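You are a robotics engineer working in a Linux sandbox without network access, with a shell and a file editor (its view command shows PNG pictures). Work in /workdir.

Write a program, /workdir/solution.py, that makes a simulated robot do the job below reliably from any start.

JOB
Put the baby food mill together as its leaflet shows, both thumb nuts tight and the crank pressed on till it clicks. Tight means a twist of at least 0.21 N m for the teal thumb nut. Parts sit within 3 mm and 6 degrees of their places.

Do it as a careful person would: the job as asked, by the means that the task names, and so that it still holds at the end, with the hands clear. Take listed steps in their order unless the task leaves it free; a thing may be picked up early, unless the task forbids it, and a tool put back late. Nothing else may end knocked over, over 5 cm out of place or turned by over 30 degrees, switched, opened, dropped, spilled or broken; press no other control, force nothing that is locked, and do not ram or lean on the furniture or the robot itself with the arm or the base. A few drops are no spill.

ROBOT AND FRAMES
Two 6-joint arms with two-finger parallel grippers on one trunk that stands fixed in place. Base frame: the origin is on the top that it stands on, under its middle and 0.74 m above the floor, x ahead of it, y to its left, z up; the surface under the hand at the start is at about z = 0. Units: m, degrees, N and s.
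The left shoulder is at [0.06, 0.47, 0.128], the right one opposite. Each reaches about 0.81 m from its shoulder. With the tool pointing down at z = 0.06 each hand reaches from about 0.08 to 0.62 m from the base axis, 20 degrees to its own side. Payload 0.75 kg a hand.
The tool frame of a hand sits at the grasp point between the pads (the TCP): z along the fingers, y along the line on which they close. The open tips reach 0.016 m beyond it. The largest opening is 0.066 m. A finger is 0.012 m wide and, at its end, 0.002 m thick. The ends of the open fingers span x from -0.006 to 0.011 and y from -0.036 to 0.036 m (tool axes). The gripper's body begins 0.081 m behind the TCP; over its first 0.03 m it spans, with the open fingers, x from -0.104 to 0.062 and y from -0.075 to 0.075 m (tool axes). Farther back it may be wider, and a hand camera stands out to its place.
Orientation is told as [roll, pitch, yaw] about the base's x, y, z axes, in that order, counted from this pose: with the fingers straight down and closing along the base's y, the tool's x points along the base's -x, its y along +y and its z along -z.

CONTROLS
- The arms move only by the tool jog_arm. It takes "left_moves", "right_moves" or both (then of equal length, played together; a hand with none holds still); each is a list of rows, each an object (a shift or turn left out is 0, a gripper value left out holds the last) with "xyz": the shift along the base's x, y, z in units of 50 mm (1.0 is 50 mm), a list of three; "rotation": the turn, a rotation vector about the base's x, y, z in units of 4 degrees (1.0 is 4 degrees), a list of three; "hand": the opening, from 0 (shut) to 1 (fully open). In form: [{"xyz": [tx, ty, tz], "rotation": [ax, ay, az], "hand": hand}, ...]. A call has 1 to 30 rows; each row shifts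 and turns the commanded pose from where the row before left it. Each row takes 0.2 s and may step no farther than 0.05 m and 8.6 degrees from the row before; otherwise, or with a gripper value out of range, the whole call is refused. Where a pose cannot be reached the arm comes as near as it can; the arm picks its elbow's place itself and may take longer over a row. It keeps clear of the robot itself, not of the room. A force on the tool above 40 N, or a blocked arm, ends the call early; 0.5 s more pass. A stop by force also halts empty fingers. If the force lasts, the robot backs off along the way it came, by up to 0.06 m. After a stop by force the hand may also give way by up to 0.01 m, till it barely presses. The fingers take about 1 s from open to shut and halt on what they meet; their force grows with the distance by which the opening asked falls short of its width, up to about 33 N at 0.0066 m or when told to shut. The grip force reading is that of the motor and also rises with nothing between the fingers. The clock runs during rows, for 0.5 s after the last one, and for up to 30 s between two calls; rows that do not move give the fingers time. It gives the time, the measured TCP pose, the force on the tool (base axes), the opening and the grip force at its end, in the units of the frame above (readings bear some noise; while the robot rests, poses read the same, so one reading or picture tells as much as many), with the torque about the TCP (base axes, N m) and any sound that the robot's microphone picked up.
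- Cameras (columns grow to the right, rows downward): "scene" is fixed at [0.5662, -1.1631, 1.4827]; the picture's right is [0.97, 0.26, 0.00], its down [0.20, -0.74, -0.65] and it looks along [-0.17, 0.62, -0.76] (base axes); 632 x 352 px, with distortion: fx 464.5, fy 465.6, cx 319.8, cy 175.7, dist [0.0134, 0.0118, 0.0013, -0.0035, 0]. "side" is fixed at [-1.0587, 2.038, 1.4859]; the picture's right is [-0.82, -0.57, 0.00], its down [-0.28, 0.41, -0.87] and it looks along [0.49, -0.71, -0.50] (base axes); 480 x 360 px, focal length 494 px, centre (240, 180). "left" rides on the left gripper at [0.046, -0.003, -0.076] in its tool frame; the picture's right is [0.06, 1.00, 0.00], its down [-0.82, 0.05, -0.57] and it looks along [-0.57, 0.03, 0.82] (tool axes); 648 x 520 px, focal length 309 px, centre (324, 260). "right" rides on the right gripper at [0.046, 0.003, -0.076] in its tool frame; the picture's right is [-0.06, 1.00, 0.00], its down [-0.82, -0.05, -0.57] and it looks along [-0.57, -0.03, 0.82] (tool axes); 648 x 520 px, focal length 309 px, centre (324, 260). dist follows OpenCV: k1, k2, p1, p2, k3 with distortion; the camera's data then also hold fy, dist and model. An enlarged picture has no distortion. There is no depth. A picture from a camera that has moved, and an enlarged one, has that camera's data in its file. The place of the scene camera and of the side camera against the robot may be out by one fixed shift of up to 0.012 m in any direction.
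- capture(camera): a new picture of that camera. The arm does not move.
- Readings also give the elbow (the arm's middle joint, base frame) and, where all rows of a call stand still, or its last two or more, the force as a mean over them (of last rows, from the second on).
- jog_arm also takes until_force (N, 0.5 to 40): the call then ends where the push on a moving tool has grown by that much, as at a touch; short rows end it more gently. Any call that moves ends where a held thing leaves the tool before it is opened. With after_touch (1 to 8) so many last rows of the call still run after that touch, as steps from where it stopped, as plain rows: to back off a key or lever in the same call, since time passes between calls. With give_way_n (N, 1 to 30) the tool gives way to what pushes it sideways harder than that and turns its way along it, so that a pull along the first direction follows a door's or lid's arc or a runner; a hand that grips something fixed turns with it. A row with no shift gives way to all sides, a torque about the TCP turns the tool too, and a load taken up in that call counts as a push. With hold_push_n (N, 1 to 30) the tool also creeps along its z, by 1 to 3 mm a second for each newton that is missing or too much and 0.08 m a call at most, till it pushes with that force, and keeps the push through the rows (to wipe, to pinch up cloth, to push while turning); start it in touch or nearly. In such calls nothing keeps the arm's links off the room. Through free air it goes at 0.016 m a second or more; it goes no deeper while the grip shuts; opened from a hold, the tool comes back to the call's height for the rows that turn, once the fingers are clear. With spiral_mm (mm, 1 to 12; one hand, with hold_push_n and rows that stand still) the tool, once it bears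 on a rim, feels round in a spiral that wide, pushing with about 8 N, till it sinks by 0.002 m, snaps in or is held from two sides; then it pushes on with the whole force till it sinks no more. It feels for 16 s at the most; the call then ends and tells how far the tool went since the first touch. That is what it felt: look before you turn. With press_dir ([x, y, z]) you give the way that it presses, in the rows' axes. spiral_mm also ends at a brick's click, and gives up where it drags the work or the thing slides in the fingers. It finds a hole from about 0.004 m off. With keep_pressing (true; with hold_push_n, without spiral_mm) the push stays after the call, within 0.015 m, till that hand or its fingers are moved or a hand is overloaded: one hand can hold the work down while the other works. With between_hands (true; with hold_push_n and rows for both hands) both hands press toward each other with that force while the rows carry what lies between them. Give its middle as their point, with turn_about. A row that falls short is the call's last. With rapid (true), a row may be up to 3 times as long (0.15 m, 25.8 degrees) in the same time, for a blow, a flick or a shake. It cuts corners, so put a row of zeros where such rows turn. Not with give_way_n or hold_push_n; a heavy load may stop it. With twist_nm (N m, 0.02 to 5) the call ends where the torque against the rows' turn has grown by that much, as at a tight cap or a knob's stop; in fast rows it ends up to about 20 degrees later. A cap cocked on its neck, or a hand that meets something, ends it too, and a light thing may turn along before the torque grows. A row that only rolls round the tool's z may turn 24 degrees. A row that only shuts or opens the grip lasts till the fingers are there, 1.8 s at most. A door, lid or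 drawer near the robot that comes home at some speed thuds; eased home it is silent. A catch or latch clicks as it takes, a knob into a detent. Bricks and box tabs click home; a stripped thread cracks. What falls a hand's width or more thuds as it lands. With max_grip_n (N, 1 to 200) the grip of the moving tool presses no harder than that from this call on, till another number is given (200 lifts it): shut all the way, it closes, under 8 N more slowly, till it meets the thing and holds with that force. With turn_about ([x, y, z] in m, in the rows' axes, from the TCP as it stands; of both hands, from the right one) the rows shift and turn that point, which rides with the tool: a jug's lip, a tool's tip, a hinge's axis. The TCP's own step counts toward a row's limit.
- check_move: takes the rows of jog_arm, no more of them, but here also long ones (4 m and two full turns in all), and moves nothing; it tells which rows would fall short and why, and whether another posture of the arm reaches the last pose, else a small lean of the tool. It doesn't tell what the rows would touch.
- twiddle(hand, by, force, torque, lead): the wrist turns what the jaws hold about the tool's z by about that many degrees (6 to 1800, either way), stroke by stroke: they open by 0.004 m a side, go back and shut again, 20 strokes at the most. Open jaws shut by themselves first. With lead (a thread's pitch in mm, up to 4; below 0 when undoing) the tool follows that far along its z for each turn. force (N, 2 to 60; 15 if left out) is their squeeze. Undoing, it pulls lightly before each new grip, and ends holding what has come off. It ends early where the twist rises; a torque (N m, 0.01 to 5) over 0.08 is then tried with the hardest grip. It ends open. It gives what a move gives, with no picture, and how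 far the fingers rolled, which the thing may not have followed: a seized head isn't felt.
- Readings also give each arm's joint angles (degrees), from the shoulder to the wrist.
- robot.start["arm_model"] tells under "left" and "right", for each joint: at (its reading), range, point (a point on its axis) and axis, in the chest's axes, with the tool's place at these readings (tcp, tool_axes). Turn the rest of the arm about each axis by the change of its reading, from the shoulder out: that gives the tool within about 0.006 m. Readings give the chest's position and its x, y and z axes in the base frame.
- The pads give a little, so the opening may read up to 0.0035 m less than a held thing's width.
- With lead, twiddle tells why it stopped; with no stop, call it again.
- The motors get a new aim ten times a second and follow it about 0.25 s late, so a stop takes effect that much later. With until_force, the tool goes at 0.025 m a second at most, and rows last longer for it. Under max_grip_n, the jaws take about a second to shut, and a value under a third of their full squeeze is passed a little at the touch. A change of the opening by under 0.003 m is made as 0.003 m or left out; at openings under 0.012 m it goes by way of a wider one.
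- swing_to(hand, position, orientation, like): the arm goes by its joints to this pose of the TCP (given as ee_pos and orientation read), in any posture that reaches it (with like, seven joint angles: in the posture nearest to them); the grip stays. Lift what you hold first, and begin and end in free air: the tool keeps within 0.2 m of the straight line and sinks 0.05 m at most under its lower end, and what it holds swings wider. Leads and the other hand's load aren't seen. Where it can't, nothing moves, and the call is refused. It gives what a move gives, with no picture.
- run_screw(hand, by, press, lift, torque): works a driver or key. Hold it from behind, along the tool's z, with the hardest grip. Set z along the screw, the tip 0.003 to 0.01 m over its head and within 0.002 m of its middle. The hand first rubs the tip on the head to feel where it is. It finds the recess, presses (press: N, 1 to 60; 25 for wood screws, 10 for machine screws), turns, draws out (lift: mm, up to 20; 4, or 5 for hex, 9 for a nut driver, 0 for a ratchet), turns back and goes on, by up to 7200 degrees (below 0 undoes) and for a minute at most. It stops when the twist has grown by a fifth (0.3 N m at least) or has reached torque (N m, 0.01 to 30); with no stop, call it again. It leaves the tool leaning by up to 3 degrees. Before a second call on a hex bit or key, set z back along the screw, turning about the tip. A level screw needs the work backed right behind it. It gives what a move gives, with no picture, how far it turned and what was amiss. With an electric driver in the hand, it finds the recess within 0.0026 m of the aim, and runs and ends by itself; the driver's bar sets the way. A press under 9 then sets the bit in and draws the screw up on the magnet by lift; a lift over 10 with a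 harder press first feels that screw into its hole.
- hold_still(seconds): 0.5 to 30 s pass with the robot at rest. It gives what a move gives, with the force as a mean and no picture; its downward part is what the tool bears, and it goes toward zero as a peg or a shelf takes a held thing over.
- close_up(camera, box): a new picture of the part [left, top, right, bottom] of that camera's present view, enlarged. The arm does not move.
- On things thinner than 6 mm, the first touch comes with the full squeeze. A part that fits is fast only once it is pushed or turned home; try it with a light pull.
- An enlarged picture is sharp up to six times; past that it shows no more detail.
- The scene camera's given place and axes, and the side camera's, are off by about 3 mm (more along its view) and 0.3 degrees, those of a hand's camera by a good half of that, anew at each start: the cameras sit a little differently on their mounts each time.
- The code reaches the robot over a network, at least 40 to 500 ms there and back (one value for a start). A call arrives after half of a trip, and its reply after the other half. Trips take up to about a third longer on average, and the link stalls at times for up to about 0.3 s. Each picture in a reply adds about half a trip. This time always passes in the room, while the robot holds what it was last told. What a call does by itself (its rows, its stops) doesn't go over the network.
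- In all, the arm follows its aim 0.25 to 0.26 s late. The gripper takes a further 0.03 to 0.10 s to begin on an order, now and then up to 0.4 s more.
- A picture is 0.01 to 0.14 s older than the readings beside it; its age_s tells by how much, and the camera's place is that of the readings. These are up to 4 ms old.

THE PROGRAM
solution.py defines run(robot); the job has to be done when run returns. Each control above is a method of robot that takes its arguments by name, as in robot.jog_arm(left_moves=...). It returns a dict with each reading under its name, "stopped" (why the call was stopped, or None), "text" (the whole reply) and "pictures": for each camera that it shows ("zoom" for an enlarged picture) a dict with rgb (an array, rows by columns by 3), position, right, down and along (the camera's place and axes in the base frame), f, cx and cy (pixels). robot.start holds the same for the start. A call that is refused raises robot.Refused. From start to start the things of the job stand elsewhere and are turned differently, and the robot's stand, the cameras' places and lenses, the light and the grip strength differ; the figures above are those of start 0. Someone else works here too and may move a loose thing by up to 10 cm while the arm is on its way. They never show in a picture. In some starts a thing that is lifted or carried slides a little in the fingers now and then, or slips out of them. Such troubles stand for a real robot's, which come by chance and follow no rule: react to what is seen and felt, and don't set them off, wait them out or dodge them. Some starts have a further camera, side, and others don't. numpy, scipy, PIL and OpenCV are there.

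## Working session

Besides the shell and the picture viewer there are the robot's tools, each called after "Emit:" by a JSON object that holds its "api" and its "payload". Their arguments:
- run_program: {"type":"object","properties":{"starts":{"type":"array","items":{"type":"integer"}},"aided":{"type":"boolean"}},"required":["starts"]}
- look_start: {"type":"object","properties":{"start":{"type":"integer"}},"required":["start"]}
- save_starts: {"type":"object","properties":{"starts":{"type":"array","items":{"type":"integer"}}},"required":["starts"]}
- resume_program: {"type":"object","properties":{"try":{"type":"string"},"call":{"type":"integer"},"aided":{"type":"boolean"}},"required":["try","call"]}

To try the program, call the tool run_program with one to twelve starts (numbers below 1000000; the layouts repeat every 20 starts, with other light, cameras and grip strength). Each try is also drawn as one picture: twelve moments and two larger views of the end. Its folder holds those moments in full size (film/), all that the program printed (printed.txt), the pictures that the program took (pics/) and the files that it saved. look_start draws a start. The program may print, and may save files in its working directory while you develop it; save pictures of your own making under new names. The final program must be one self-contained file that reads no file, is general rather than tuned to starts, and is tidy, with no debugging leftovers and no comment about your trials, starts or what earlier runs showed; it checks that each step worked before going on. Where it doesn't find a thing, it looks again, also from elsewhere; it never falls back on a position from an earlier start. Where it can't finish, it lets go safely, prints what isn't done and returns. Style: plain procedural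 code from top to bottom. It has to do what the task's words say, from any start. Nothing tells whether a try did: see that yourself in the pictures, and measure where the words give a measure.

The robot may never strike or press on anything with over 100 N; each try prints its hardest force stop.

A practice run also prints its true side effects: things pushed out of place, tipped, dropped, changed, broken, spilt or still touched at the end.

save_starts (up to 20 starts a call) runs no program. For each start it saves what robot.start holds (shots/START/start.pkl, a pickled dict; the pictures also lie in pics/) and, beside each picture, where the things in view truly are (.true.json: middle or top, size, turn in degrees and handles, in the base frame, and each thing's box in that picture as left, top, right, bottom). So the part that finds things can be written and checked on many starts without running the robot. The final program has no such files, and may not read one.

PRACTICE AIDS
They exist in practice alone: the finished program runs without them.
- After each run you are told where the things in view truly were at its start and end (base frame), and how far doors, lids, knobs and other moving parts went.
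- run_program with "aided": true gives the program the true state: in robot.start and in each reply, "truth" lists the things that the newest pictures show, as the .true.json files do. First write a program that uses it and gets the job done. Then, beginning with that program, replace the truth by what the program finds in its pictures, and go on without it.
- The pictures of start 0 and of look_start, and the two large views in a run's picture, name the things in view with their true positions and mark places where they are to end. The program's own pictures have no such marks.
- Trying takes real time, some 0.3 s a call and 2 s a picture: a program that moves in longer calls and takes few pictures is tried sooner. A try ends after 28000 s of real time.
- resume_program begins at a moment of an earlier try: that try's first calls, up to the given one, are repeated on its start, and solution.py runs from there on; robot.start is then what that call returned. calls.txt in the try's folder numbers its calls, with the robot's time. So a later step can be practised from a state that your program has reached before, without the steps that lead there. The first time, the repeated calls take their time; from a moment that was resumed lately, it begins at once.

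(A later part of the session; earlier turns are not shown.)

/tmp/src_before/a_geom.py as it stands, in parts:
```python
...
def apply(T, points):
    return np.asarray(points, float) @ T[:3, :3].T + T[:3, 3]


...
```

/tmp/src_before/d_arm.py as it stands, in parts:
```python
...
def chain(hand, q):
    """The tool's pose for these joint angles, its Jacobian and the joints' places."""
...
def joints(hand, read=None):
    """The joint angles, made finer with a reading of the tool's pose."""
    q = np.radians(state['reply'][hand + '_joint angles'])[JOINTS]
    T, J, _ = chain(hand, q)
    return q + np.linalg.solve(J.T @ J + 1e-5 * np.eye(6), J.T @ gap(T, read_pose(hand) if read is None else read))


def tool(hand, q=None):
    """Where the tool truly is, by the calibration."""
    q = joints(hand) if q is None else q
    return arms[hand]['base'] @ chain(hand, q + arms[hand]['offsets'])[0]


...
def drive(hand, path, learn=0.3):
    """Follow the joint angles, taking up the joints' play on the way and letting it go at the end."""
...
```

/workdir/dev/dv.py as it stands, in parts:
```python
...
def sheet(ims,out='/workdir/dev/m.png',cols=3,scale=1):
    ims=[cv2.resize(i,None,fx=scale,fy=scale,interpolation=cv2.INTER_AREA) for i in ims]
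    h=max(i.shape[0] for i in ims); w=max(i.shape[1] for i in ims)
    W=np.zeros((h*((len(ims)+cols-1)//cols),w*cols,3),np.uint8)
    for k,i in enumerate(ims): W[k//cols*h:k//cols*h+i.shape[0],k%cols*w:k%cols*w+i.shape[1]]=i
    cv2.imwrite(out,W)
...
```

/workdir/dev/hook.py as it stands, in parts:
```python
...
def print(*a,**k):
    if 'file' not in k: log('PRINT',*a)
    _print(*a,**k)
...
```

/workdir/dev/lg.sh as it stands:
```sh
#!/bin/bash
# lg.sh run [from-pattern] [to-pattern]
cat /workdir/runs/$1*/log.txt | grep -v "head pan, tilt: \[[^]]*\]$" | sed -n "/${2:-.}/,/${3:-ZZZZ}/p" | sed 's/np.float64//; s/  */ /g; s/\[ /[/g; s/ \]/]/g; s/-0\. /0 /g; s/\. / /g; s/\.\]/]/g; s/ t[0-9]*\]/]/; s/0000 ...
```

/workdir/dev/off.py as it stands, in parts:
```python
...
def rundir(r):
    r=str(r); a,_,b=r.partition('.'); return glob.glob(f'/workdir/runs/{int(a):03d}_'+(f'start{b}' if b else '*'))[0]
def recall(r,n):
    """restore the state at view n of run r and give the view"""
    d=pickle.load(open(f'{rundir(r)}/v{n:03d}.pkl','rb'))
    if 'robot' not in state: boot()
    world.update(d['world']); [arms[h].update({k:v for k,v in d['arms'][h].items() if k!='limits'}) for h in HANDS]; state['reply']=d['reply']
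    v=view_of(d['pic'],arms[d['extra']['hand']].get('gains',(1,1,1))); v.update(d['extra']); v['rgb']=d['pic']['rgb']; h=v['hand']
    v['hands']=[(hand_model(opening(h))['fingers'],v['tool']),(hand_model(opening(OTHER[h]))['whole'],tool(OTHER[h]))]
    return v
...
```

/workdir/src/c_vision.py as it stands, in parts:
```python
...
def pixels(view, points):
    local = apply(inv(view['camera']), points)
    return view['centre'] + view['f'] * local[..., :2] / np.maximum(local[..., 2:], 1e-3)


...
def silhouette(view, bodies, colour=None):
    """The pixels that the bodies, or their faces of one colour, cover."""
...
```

View /workdir/runs/050_start81/film.png

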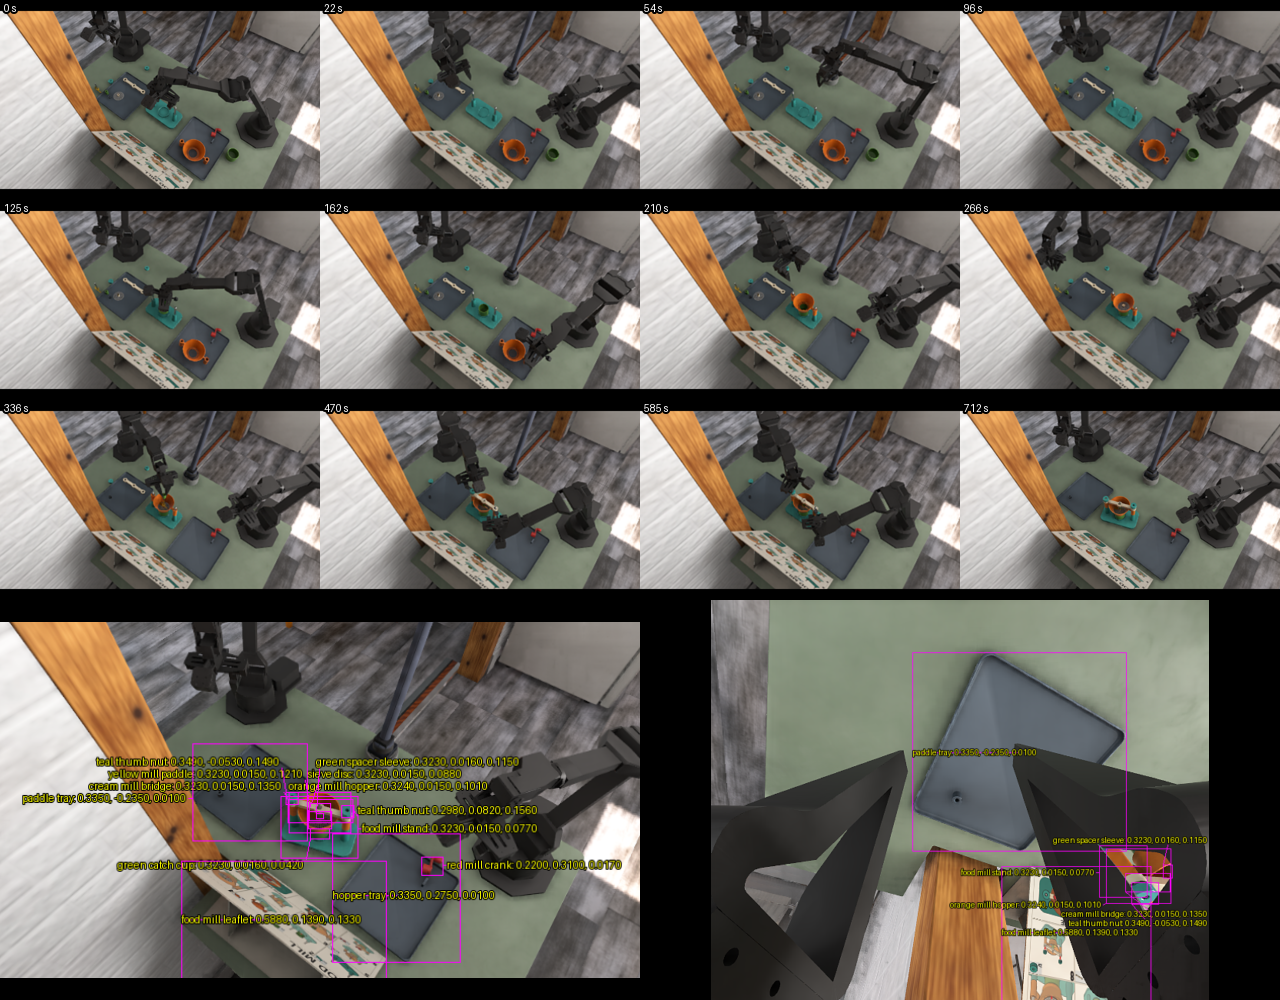

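Emit:
{"api": "run_program", "payload": {"starts": [80,81,83,86]}}

```text
start 80: the program ran to its end; ended at 896 s after 587 calls; force stops 0; side effects: none; picture: runs/051_start80/film.png
truly, at the start (base frame, m): food mill stand middle [0.295, 0.07, 0.077], turned -90.0 degrees; green catch cup middle [0.27, 0.27, 0.028], turned -90.0 degrees; orange mill hopper middle [0.385, 0.325, 0.033], turned -90.0 degrees; sieve disc middle [0.342, -0.337, 0.009], turned 27.0 degrees; yellow mill paddle middle [0.407, -0.293, 0.042], turned -91.0 degrees; green spacer sleeve middle [0.343, -0.248, 0.016], turned 99.0 degrees; cream mill bridge middle [0.26, -0.185, 0.01], turned -90.0 degrees; teal thumb nut middle [0.33, -0.185, 0.012], turned -90.0 degrees; teal thumb nut middle [0.08, -0.212, 0.008], turned -130.0 degrees; red mill crank middle [0.227, 0.437, 0.017], turned 125.0 degrees; paddle tray middle [0.335, -0.185, 0.01], turned -90.0 degrees; hopper tray middle [0.335, 0.325, 0.01], turned -90.0 degrees; food mill leaflet middle [0.599, 0.223, 0.133], turned -88.0 degrees
truly, at the end (base frame, m): food mill stand middle [0.294, 0.07, 0.077], turned -90.0 degrees; green catch cup middle [0.295, 0.07, 0.042], turned -91.0 degrees; orange mill hopper middle [0.294, 0.071, 0.101], turned -90.0 degrees; sieve disc middle [0.293, 0.071, 0.087], turned 107.0 degrees; yellow mill paddle middle [0.293, 0.071, 0.121], turned -91.0 degrees; green spacer sleeve middle [0.293, 0.071, 0.115], turned 127.0 degrees; cream mill bridge middle [0.294, 0.071, 0.135], turned -90.0 degrees; teal thumb nut middle [0.293, -0.002, 0.149], turned -134.0 degrees; teal thumb nut middle [0.294, 0.142, 0.149], turned -111.0 degrees; red mill crank middle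 [0.307, 0.079, 0.167], turned 30.0 degrees; hopper tray middle [0.335, 0.325, 0.01], turned -90.0 degrees; paddle tray middle [0.335, -0.185, 0.01], turned -90.0 degrees; food mill leaflet middle [0.599, 0.223, 0.133], turned -88.0 degrees
Trying again: the right hand was stopped on its way.
The mill is put together.

start 81: the program ran to its end; ended at 696 s after 437 calls; force stops 4, the hardest at 46 N; side effects: none; picture: runs/051_start81/film.png
truly, at the start (base frame, m): food mill stand middle [0.295, 0.02, 0.077], turned -90.0 degrees; green catch cup middle [0.277, 0.432, 0.024], turned -123.0 degrees; orange mill hopper middle [0.385, 0.275, 0.033], turned -90.0 degrees; sieve disc middle [0.367, -0.259, 0.013], turned -88.0 degrees; yellow mill paddle middle [0.413, -0.385, 0.038], turned -96.0 degrees; green spacer sleeve middle [0.396, -0.325, 0.016], turned -18.0 degrees; cream mill bridge middle [0.26, -0.235, 0.01], turned -90.0 degrees; teal thumb nut middle [0.106, -0.264, 0.008], turned 98.0 degrees; teal thumb nut middle [0.321, -0.37, 0.008], turned 167.0 degrees; red mill crank middle [0.22, 0.31, 0.017], turned -161.0 degrees; food mill leaflet middle [0.588, 0.139, 0.133], turned -88.0 degrees; hopper tray middle [0.335, 0.275, 0.01], turned -90.0 degrees; paddle tray middle [0.335, -0.235, 0.01], turned -90.0 degrees
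truly, at the end (base frame, m): food mill stand middle [0.299, 0.019, 0.077], turned -86.0 degrees; green catch cup middle [0.3, 0.019, 0.042], turned -152.0 degrees; orange mill hopper middle [0.299, 0.019, 0.101], turned -86.0 degrees; sieve disc middle [0.298, 0.019, 0.088], turned -38.0 degrees; yellow mill paddle middle [0.298, 0.019, 0.121], turned -93.0 degrees; green spacer sleeve middle [0.299, 0.019, 0.115], turned -14.0 degrees; cream mill bridge middle [0.299, 0.019, 0.135], turned -86.0 degrees; teal thumb nut middle [0.304, -0.053, 0.149], turned 10.0 degrees; teal thumb nut middle [0.294, 0.091, 0.156], turned -161.0 degrees; red mill crank middle [0.22, 0.31, 0.017], turned -161.0 degrees; hopper tray middle [0.335, 0.275, 0.01], turned -90.0 degrees; paddle tray middle [0.335, -0.235, 0.01], turned -90.0 degrees; cake tray middle [0.295, -0.325, -0.164], turned -90.0 degrees; food mill leaflet middle [0.588, 0.139, 0.133], turned -88.0 degrees
Trying again: the right hand was stopped on its way.
Trying again: the right hand was stopped on its way.
Trying again: the right hand was stopped on its way.
Giving up: the right hand was stopped on its way. Not done: nut, crank.

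start 83: the program ran to its end; ended at 958 s after 570 calls; force stops 0; side effects: none; picture: runs/051_start83/film.png
truly, at the start (base frame, m): food mill stand middle [0.295, 0.07, 0.077], turned -90.0 degrees; green catch cup middle [0.27, 0.27, 0.028], turned -90.0 degrees; orange mill hopper middle [0.385, 0.325, 0.033], turned -90.0 degrees; sieve disc middle [0.405, -0.13, 0.013], turned -90.0 degrees; yellow mill paddle middle [0.47, -0.299, 0.038], turned 45.0 degrees; green spacer sleeve middle [0.223, -0.13, 0.016], turned -89.0 degrees; cream mill bridge middle [0.311, -0.261, 0.01], turned -18.0 degrees; teal thumb nut middle [0.301, -0.188, 0.012], turned -113.0 degrees; teal thumb nut middle [0.302, -0.358, 0.008], turned 135.0 degrees; red mill crank middle [0.253, 0.365, 0.014], turned 88.0 degrees; paddle tray middle [0.335, -0.185, 0.01], turned -90.0 degrees; food mill leaflet middle [0.599, 0.181, 0.133], turned -93.0 degrees; hopper tray middle [0.335, 0.325, 0.01], turned -90.0 degrees
truly, at the end (base frame, m): food mill stand middle [0.295, 0.071, 0.077], turned -91.0 degrees; green catch cup middle [0.296, 0.071, 0.042], turned -91.0 degrees; orange mill hopper middle [0.296, 0.071, 0.1], turned -91.0 degrees; sieve disc middle [0.296, 0.07, 0.087], turned -94.0 degrees; yellow mill paddle middle [0.296, 0.07, 0.121], turned 89.0 degrees; green spacer sleeve middle [0.296, 0.07, 0.115], turned 164.0 degrees; cream mill bridge middle [0.296, 0.071, 0.135], turned 89.0 degrees; teal thumb nut middle [0.295, -0.001, 0.149], turned -126.0 degrees; teal thumb nut middle [0.296, 0.143, 0.149], turned 173.0 degrees; red mill crank middle [0.307, 0.059, 0.167], turned -45.0 degrees; hopper tray middle [0.335, 0.325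, 0.01], turned -90.0 degrees; paddle tray middle [0.335, -0.185, 0.01], turned -90.0 degrees; food mill leaflet middle [0.599, 0.181, 0.133], turned -93.0 degrees
The mill is put together.

start 86: the program ran to its end; ended at 1009 s after 608 calls; force stops 1, the hardest at 45 N; side effects: none; picture: runs/051_start86/film.png
truly, at the start (base frame, m): food mill stand middle [0.295, 0.07, 0.077], turned -90.0 degrees; green catch cup middle [0.27, 0.27, 0.028], turned -90.0 degrees; orange mill hopper middle [0.385, 0.325, 0.033], turned -90.0 degrees; sieve disc middle [0.421, -0.125, 0.013], turned 30.0 degrees; yellow mill paddle middle [0.428, -0.293, 0.042], turned -126.0 degrees; green spacer sleeve middle [0.33, -0.125, 0.016], turned -90.0 degrees; cream mill bridge middle [0.26, -0.185, 0.01], turned -90.0 degrees; teal thumb nut middle [0.33, -0.185, 0.012], turned -90.0 degrees; teal thumb nut middle [0.33, -0.245, 0.012], turned -90.0 degrees; red mill crank middle [0.216, 0.479, 0.01], turned 4.0 degrees; paddle tray middle [0.335, -0.185, 0.01], turned -90.0 degrees; food mill leaflet middle [0.588, 0.181, 0.133], turned -91.0 degrees; hopper tray middle [0.335, 0.325, 0.01], turned -90.0 degrees
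truly, at the end (base frame, m): food mill stand middle [0.293, 0.07, 0.077], turned -91.0 degrees; green catch cup middle [0.293, 0.07, 0.042], turned -91.0 degrees; orange mill hopper middle [0.293, 0.07, 0.1], turned -90.0 degrees; sieve disc middle [0.292, 0.07, 0.087], turned 35.0 degrees; yellow mill paddle middle [0.292, 0.07, 0.121], turned -88.0 degrees; green spacer sleeve middle [0.292, 0.07, 0.115], turned -87.0 degrees; cream mill bridge middle [0.293, 0.07, 0.135], turned -91.0 degrees; teal thumb nut middle [0.292, -0.002, 0.149], turned 160.0 degrees; teal thumb nut middle [0.293, 0.142, 0.149], turned -63.0 degrees; red mill crank middle [0.304, 0.059, 0.167], turned -42.0 degrees; hopper tray middle [0.335, 0.325, 0.01], turned -90.0 degrees; paddle tray middle [0.335, -0.185, 0.01], turned -90.0 degrees; food mill leaflet middle [0.588, 0.181, 0.133], turned -91.0 degrees
Trying again: the fingers do not get round the crank.
The mill is put together.
```

```bash
cd /workdir; W=230 dev/lg.sh 051_start81 | tail -16; echo; W=230 dev/lg.sh 051_start86 | grep -B8 -A5 "stopped in\|do not get round" | grep -v "torque grew\|roll\|grip\|nut_h" | tail -22; echo;  W=200 dev/lg.sh 051_start80 | grep -B3 -A3 "was stopped on its" | head -12
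```

```text
[c430 v149] grip r 46 -> 44.9 0.1
[c431 v149] jog_arm stops so far: 2, the hardest at 46 N stopped in row 4 (right hand): the force on the tool passed its limit at 46 N (the readings are from after the stop); the commanded pose is now the measured one
[c431 v149] !! travel the right hand was stopped on its way
[c431 v149] PRINT Trying again: the right hand was stopped on its way.
[c432 v149] jog_arm stops so far: 2, the hardest at 46 N
[c432 v149] grip r 46 -> 45.199999999999996 0.0
[c433 v149] jog_arm stops so far: 3, the hardest at 46 N stopped in row 4 (right hand): the force on the tool passed its limit at 46 N (the readings are from after the stop); the commanded pose is now the measured one
[c433 v149] !! travel the right hand was stopped on its way
[c433 v149] PRINT Trying again: the right hand was stopped on its way.
[c434 v149] jog_arm stops so far: 3, the hardest at 46 N
[c434 v149] grip r 46 -> 45.199999999999996 0.1
[c435 v149] jog_arm stops so far: 4, the hardest at 46 N stopped in row 4 (right hand): the force on the tool passed its limit at 45 N (the readings are from after the stop); the commanded pose is now the measured one
[c435 v149] !! travel the right hand was stopped on its way
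[c435 v149] PRINT Giving up: the right hand was stopped on its way Not done: nut, crank.
[c436 v149] jog_arm stops so far: 4, the hardest at 46 N
[c437 v149] jog_arm stops so far: 4, the hardest at 46 N

[c362 v132] glide r [-0.4 0.3 -0.7 0.1 0 0.2] F [1 1 0]
--
[c504 v162] glide l [-0.3 0.3 -0.2 0 0.1 -0.2] F [0 0 1]
[c511 v163] glide l [-0.3 -0.1 -0.8 0 0 0.2] F [1 -1 0]
[c519 v163] glide l [-0.9 -0.5 -1.8 0.1 0 -0.1] F [1 0 1]
--
[c537 v163] glide l [-0.3 -0.6 1.7 0 -0.1 0] F [0 -1 1]
[c537 v163] MARK crank
[c540 v164] inspect crank True 0.84 [224 480 9] up [-0.13 0.99 0.01]
[c540 v164] plan_for crank direct ('left', 11.1, 'w', 16, 36, 'tilt', 45, [36.3, -2.5, 32.5])
[c543 v165] sharpen 0.96 [222.6 481.7 8] [-0.14 0.99 -0.04]
[c544 v165] glide l [-0.2 0.3 -1 0.3 0.3 0.1] F [0 0 1]
[c545 v166] sharpen 0.92 [222.8 481.7 8.1] [-0.15 0.99 -0.04]
[c548 v166] jog_arm stops so far: 1, the hardest at 45 N stopped in row 1 (left hand): the force on the tool passed its limit at 45 N (the readings are from after the stop); the commanded pose is now the measured one
[c549 v166] jog_arm stops so far: 1, the hardest at 45 N
[c549 v166] glide l [-2.5 4.5 -4.7 0.6 0.4 0.4] F [-2 -1 18]
[c549 v166] !! pick the fingers do not get round the crank
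[c549 v166] PRINT Trying again: the fingers do not get round the crank.
[c550 v166] jog_arm stops so far: 1, the hardest at 45 N
[c551 v167] inspect crank True 0.81 [223 481 10] up [-0.12 0.99 -0.02]
[c551 v167] plan_for crank DETOUR ('left', 8.8, 'w', 23, 43, 'tilt', 90, [-0.8, -5.9, 11.5])
[c552 v167] jog_arm stops so far: 1, the hardest at 45 N

[c403 v141] glide r [0.8 2.1 2.1 0.3 -0.2 0.3] F [1 0 -1]
[c404 v142] load 0.92 slid [-0.2 0.2 0 0 0 -0] at [285.4 -213.8 26.9 -1.1 0 88.8]
[c405 v142] jog_arm stopped in row 11 (right hand): the held thing left the tool; the commanded pose is now the measured one
[c405 v142] !! travel the right hand was stopped on its way
[c405 v142] PRINT Trying again: the right hand was stopped on its way.
[c406 v142] grip r 46 -> 45.9 0.1
[c407 v142] glide r [0.2 1.3 3.8 0.4 0 0] F [0 0 -1]
[c412 v144] inspect nut True 0.97 [168 -91 8] up [0.01 -0.01 1]
```

```bash
cd /workdir; cat > dev/u11.py <<'EOF'
exec(open('/workdir/dev/off.py').read())
d=rundir('51.81'); n=len(glob.glob(d+'/v*.pkl')); v=recall('51.81',n)
D=np.loadtxt(d+'/drive.txt')
for row in D[-9:]:
    h=HANDS[int(row[0])]; print(h,row[1],'from',np.degrees(row[2:8]).round(),'goal',np.degrees(row[14:20]).round(),'got',np.degrees(row[20:26]).round(), (tool(h,row[20:26])[:3,3]*1000).round(),(tool(h,row[14:20])[:3,3]*1000).round(),tool(h,row[14:20])[:3,2],tool(h,row[14:20])[:3,0])
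for h in HANDS: print(h,np.degrees(joints(h)).round(),(chain(h,joints(h))[2]*1000).round().tolist(),tool(h))
EOF
python dev/u11.py
```

```text
left 0.0 from [58. 17. 77.  2. 86. -1.] goal [58. 17. 78.  2. 84. -1.] got [58. 17. 78.  2. 84. -1.] [290.  90. 172.] [290.  90. 173.] [ 0.    0.01 -1.  ] [-0.5   0.87  0.01]
left 0.0 from [58. 17. 78.  2. 84. -1.] goal [58. 17. 78.  2. 84. -1.] got [58. 17. 78.  2. 84. -1.] [289.  90. 170.] [290.  90. 170.] [ 0.    0.01 -1.  ] [-0.5   0.87  0.01]
left 0.3 from [58. 17. 78.  2. 84. -1.] goal [58. 17. 73.  2. 89. -1.] got [58. 17. 73.  2. 89. -1.] [287.  89. 198.] [289.  89. 200.] [ 0.01  0.01 -1.  ] [-0.5   0.87  0.  ]
right 0.0 from [ 40.  24.  71.  55.  74. -86.] goal [37. 39. 72. 48. 92. 61.] got [37. 32. 73. 52. 95. 59.] [325. -79. 167.] [337. -81. 100.] [-0.71  0.42 -0.57] [-0.49  0.29  0.82]
right 0.0 from [37. 32. 73. 52. 95. 59.] goal [37. 39. 72. 48. 93. 61.] got [36. 33. 71. 53. 95. 57.] [336. -78. 166.] [340. -83. 100.] [-0.71  0.41 -0.57] [-0.5   0.29  0.82]
right 0.0 from [36. 33. 71. 53. 95. 57.] goal [37. 39. 72. 48. 93. 61.] got [36. 34. 71. 53. 95. 57.] [338. -77. 166.] [340. -83. 100.] [-0.71  0.41 -0.57] [-0.5   0.29  0.82]
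right 0.0 from [36. 34. 71. 53. 95. 57.] goal [37. 39. 72. 48. 93. 61.] got [36. 34. 70. 54. 95. 56.] [341. -77. 165.] [340. -83. 100.] [-0.71  0.41 -0.57] [-0.5   0.29  0.82]
left 0.0 from [58. 17. 73.  2. 89. -1.] goal [ 30. -28. 110.   3.  96.   1.] got [ 31. -28. 111.   3.  96.   1.] [237. 358. 258.] [240. 360. 260.] [-0. -0. -1.] [-0.87  0.5   0.  ]
right 0.0 from [36. 34. 71. 54. 95. 56.] goal [ 32. -28. 111.  -1.  94.   3.] got [ 33. -28. 111.  -1.  94.   5.] [ 242. -360.  256.] [ 243. -361.  259.] [ 0.  0. -1.] [-0.86 -0.5  -0.  ]
left [58. 17. 73.  2. 89. -1.] [[60.0, 470.0, 80.0], [60.0, 470.0, 128.0], [135.0, 348.0, 399.0], [239.0, 178.0, 398.0], [292.0, 93.0, 398.0], [289.0, 90.0, 294.0]] [[-0.5   0.87  0.    0.29]
 [ 0.87  0.5   0.01  0.09]
 [ 0.01  0.01 -1.    0.2 ]
 [ 0.    0.    0.    1.  ]]
right [ 40.  24.  71.  55.  74. -86.] [[60.0, -470.0, 80.0], [60.0, -470.0, 128.0], [196.0, -355.0, 377.0], [348.0, -227.0, 359.0], [424.0, -163.0, 349.0], [388.0, -85.0, 289.0]] [[ 0.27 -0.88 -0.38  0.35]
 [-0.5  -0.47  0.73 -0.02]
 [-0.83 -0.   -0.56  0.24]
 [ 0.    0.    0.    1.  ]]
```

```bash
cd /workdir; cat > dev/u11.py <<'EOF'
exec(open('/workdir/dev/off.py').read())
ims=[]
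for r in ('51.81','51.80','38.50'):
    best=[]
    for n in range(1,23):
        v=recall(r,n); s=world['stand']
        if s is None: continue
        p=pixels(v,s[:3,3]+(0.23,-0.2,0)); d=apply(inv(v['camera']),s[:3,3]+(0.23,-0.2,0))[2]
        if d>0 and np.all(p>60) and np.all(p<v['size']-60) and not silhouette(v,v['hands'])[int(p[1]),int(p[0])]: best.append((d,n))
    print(r,sorted(best))
    for d,n in sorted(best)[:1]:
        v=recall(r,n); s=world['stand'][:3,3]
        im=np.ascontiguousarray(v['rgb'][...,::-1])
        for x in np.arange(0.17,0.30,0.02):
            for y in np.arange(-0.33,-0.06,0.02):
                p=pixels(v,s+(x,y,0)); cv2.circle(im,tuple(p.round().astype(int).tolist()),2,(0,0,255) if abs(x-0.23)<1e-4 and -0.311<y<-0.1 else (255,255,0),-1)
        for y in (-0.31,-0.1): cv2.line(im,*[tuple(pixels(v,s+(0.23,y,z)).round().astype(int).tolist()) for z in (0,0.2)],(0,0,255),1)
        ims.append(im[::-1,::-1])
sheet(ims,cols=3,scale=0.8)
EOF
python dev/u11.py
```

```text
51.81 [(np.float64(0.38624740009610403), 20), (np.float64(0.38719377818957135), 6), (np.float64(0.44644406758224375), 19), (np.float64(0.4905926754202089), 13), (np.float64(0.507230846066445), 9), (np.float64(0.5132345423488198), 12), (np.float64(0.5193465309457921), 18), (np.float64(0.5466819772377756), 10), (np.float64(0.5732696946069449), 14), (np.float64(0.6103496999865305), 8)]
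51.80 [(np.float64(0.45125778033543784), 19), (np.float64(0.5107943498535473), 9), (np.float64(0.5178315052068216), 12), (np.float64(0.5215791744772214), 18), (np.float64(0.5520208629240475), 11), (np.float64(0.5524775644152083), 10), (np.float64(0.5671479023783393), 14), (np.float64(0.5914109725781952), 8)]
38.50 [(np.float64(0.36810607708523596), 20), (np.float64(0.42828015686867693), 19), (np.float64(0.4755976917281247), 13), (np.float64(0.4997692255166833), 9), (np.float64(0.5021226341839407), 18), (np.float64(0.5085065744438242), 12), (np.float64(0.5412830739800694), 10), (np.float64(0.5794439049895683), 14), (np.float64(0.5948634794525454), 8)]
```

View /workdir/dev/m.png

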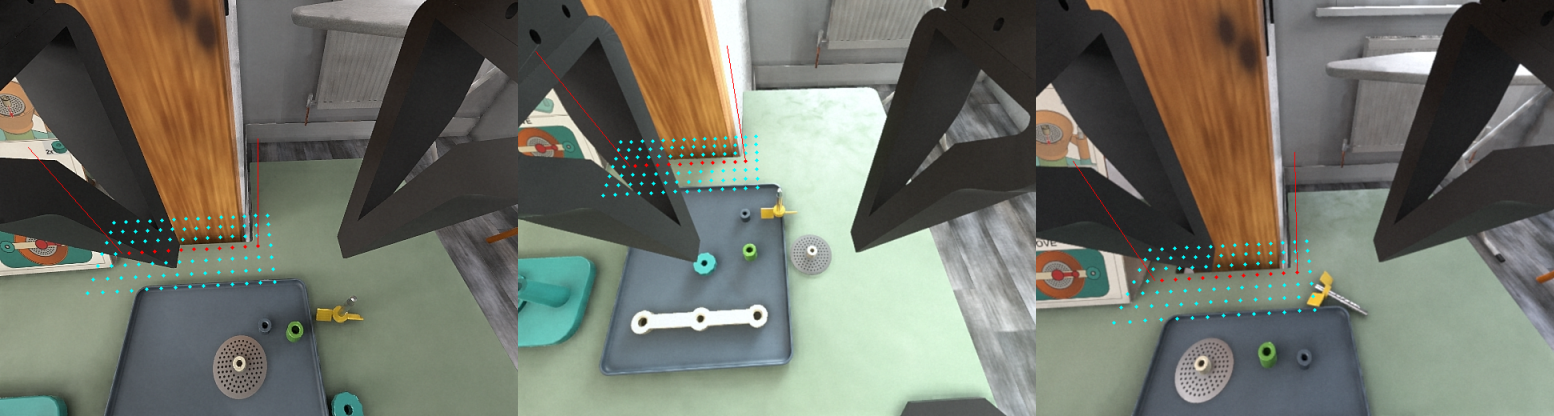

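```bash
cd /workdir; W=200 dev/lg.sh 051_start81 | tail -22 | head -6; cat > solution.py <<'EOF'
import numpy as np, cv2
def run(robot):
    ims=[]
    for k in range(4):
        r=robot.start if k==0 else robot.jog_arm(right_moves=[{'xyz':[0,0,-0.1]}]*2)
        print(r['right_ee_pos'],r['right_orientation'],r['right_wrist_force'],r['right_wrist_torque'],r['right_joint angles'],r['stopped'])
        if k in(0,3):
            ims.append(robot.close_up(camera='scene',box=[200,50,400,200])['pictures']['zoom']['rgb'])
            ims.append(robot.capture(camera='right')['pictures']['right']['rgb'][::-1,::-1])
    cv2.imwrite('m.png',np.hstack([cv2.resize(i,None,fx=330/i.shape[0],fy=330/i.shape[0],interpolation=cv2.INTER_AREA)[:330] for i in ims])[...,::-1])
EOF
```

```text
[c426 v149] sight_at_mill nut 2 0.98 share 0.98 [-72.3 0 148.6 0.3 1.2 105.6] True
[c427 v149] grip r 46 -> 45.9 0.0
[c429 v149] jog_arm stops so far: 1, the hardest at 45 N stopped in row 8 (right hand): the force on the tool passed its limit at 45 N (the readings are from after the stop); the commanded pose is now
[c429 v149] !! travel the right hand was stopped on its way
[c429 v149] PRINT Trying again: the right hand was stopped on its way.
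[c430 v149] jog_arm stops so far: 1, the hardest at 45 N
```

Emit:
{"api": "resume_program", "payload": {"try": "051_start81", "call": 429}}

```text
start 81: the program ran to its end; ended at 685 s after 7 calls; force stops 1, the hardest at 45 N; side effects: mill stand is still touched; mill nut0 is still touched; picture: runs/052_start81/film.png
truly, at the start (base frame, m): food mill stand middle [0.295, 0.02, 0.077], turned -90.0 degrees; green catch cup middle [0.277, 0.432, 0.024], turned -123.0 degrees; orange mill hopper middle [0.385, 0.275, 0.033], turned -90.0 degrees; sieve disc middle [0.367, -0.259, 0.013], turned -88.0 degrees; yellow mill paddle middle [0.413, -0.385, 0.038], turned -96.0 degrees; green spacer sleeve middle [0.396, -0.325, 0.016], turned -18.0 degrees; cream mill bridge middle [0.26, -0.235, 0.01], turned -90.0 degrees; teal thumb nut middle [0.106, -0.264, 0.008], turned 98.0 degrees; teal thumb nut middle [0.321, -0.37, 0.008], turned 167.0 degrees; red mill crank middle [0.22, 0.31, 0.017], turned -161.0 degrees; food mill leaflet middle [0.588, 0.139, 0.133], turned -88.0 degrees; hopper tray middle [0.335, 0.275, 0.01], turned -90.0 degrees; paddle tray middle [0.335, -0.235, 0.01], turned -90.0 degrees
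truly, at the end (base frame, m): food mill stand middle [0.311, 0.02, 0.084], turned -90.0 degrees; green catch cup middle [0.305, 0.02, 0.05], turned -155.0 degrees; orange mill hopper middle [0.315, 0.02, 0.107], turned -90.0 degrees; sieve disc middle [0.313, 0.02, 0.095], turned -39.0 degrees; yellow mill paddle middle [0.32, 0.02, 0.127], turned -90.0 degrees; green spacer sleeve middle [0.32, 0.02, 0.122], turned -3.0 degrees; cream mill bridge middle [0.322, 0.02, 0.141], turned -90.0 degrees; teal thumb nut middle [0.325, -0.052, 0.155], turned 7.0 degrees; teal thumb nut middle [0.327, 0.092, 0.162], turned -164.0 degrees; red mill crank middle [0.22, 0.31, 0.017], turned -161.0 degrees; paddle tray middle [0.335, -0.235, 0.01], turned -90.0 degrees; hopper tray middle [0.335, 0.275, 0.01], turned -90.0 degrees; food mill leaflet middle [0.588, 0.139, 0.133], turned -88.0 degrees; cake tray middle [0.295, -0.325, -0.164], turned -90.0 degrees
[0.3244, -0.0711, 0.1605] [13.4, 54.1, -19.6] [0.2, -2.0, 2.6] [0.09, -0.04, -0.01] [37.3, 31.9, 0.0, 72.9, 52.1, 94.8, 58.7] stopped in row 8 (right hand): the force on the tool passed its limit at 45 N (the readings are from after the stop); the commanded pose is now the measured one
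[0.3219, -0.071, 0.1596] [15.1, 54.3, -17.5] [-0.7, -4.5, 10.7] [0.2, 0.09, 0.18] [37.4, 31.8, 0.0, 73.5, 52.5, 94.6, 57.2] None
[0.3212, -0.0711, 0.1587] [17.6, 54.1, -15.2] [-2.4, -7.5, 15.7] [0.36, 0.1, 0.23] [37.3, 31.4, 0.0, 74.6, 53.0, 93.9, 55.3] None
[0.3236, -0.0712, 0.1578] [20.1, 53.9, -13.4] [-2.5, -8.6, 22.3] [0.49, 0.03, 0.22] [36.9, 31.3, 0.0, 75.2, 53.6, 93.2, 53.7] None
```

```bash
cd /workdir; ls; wc -l src/*.py; cat dev/build.sh; cat dev/stub.py
```

```text
dev
pics
runs
shots
solution.py
src
start0
  152 src/a_geom.py
  104 src/b_parts.py
  208 src/c_vision.py
  183 src/d_arm.py
  281 src/e_room.py
  144 src/f_survey.py
  163 src/g_plan.py
  193 src/h_pick.py
  158 src/i_fit.py
  136 src/j_fasten.py
  118 src/k_job.py
 1840 total
#!/bin/bash
cd /workdir; cat src/*.py > solution.py; python -m py_compile solution.py && wc -l solution.py; rm -rf __pycache__
exec(open('/workdir/dev/hook.py').read())
```

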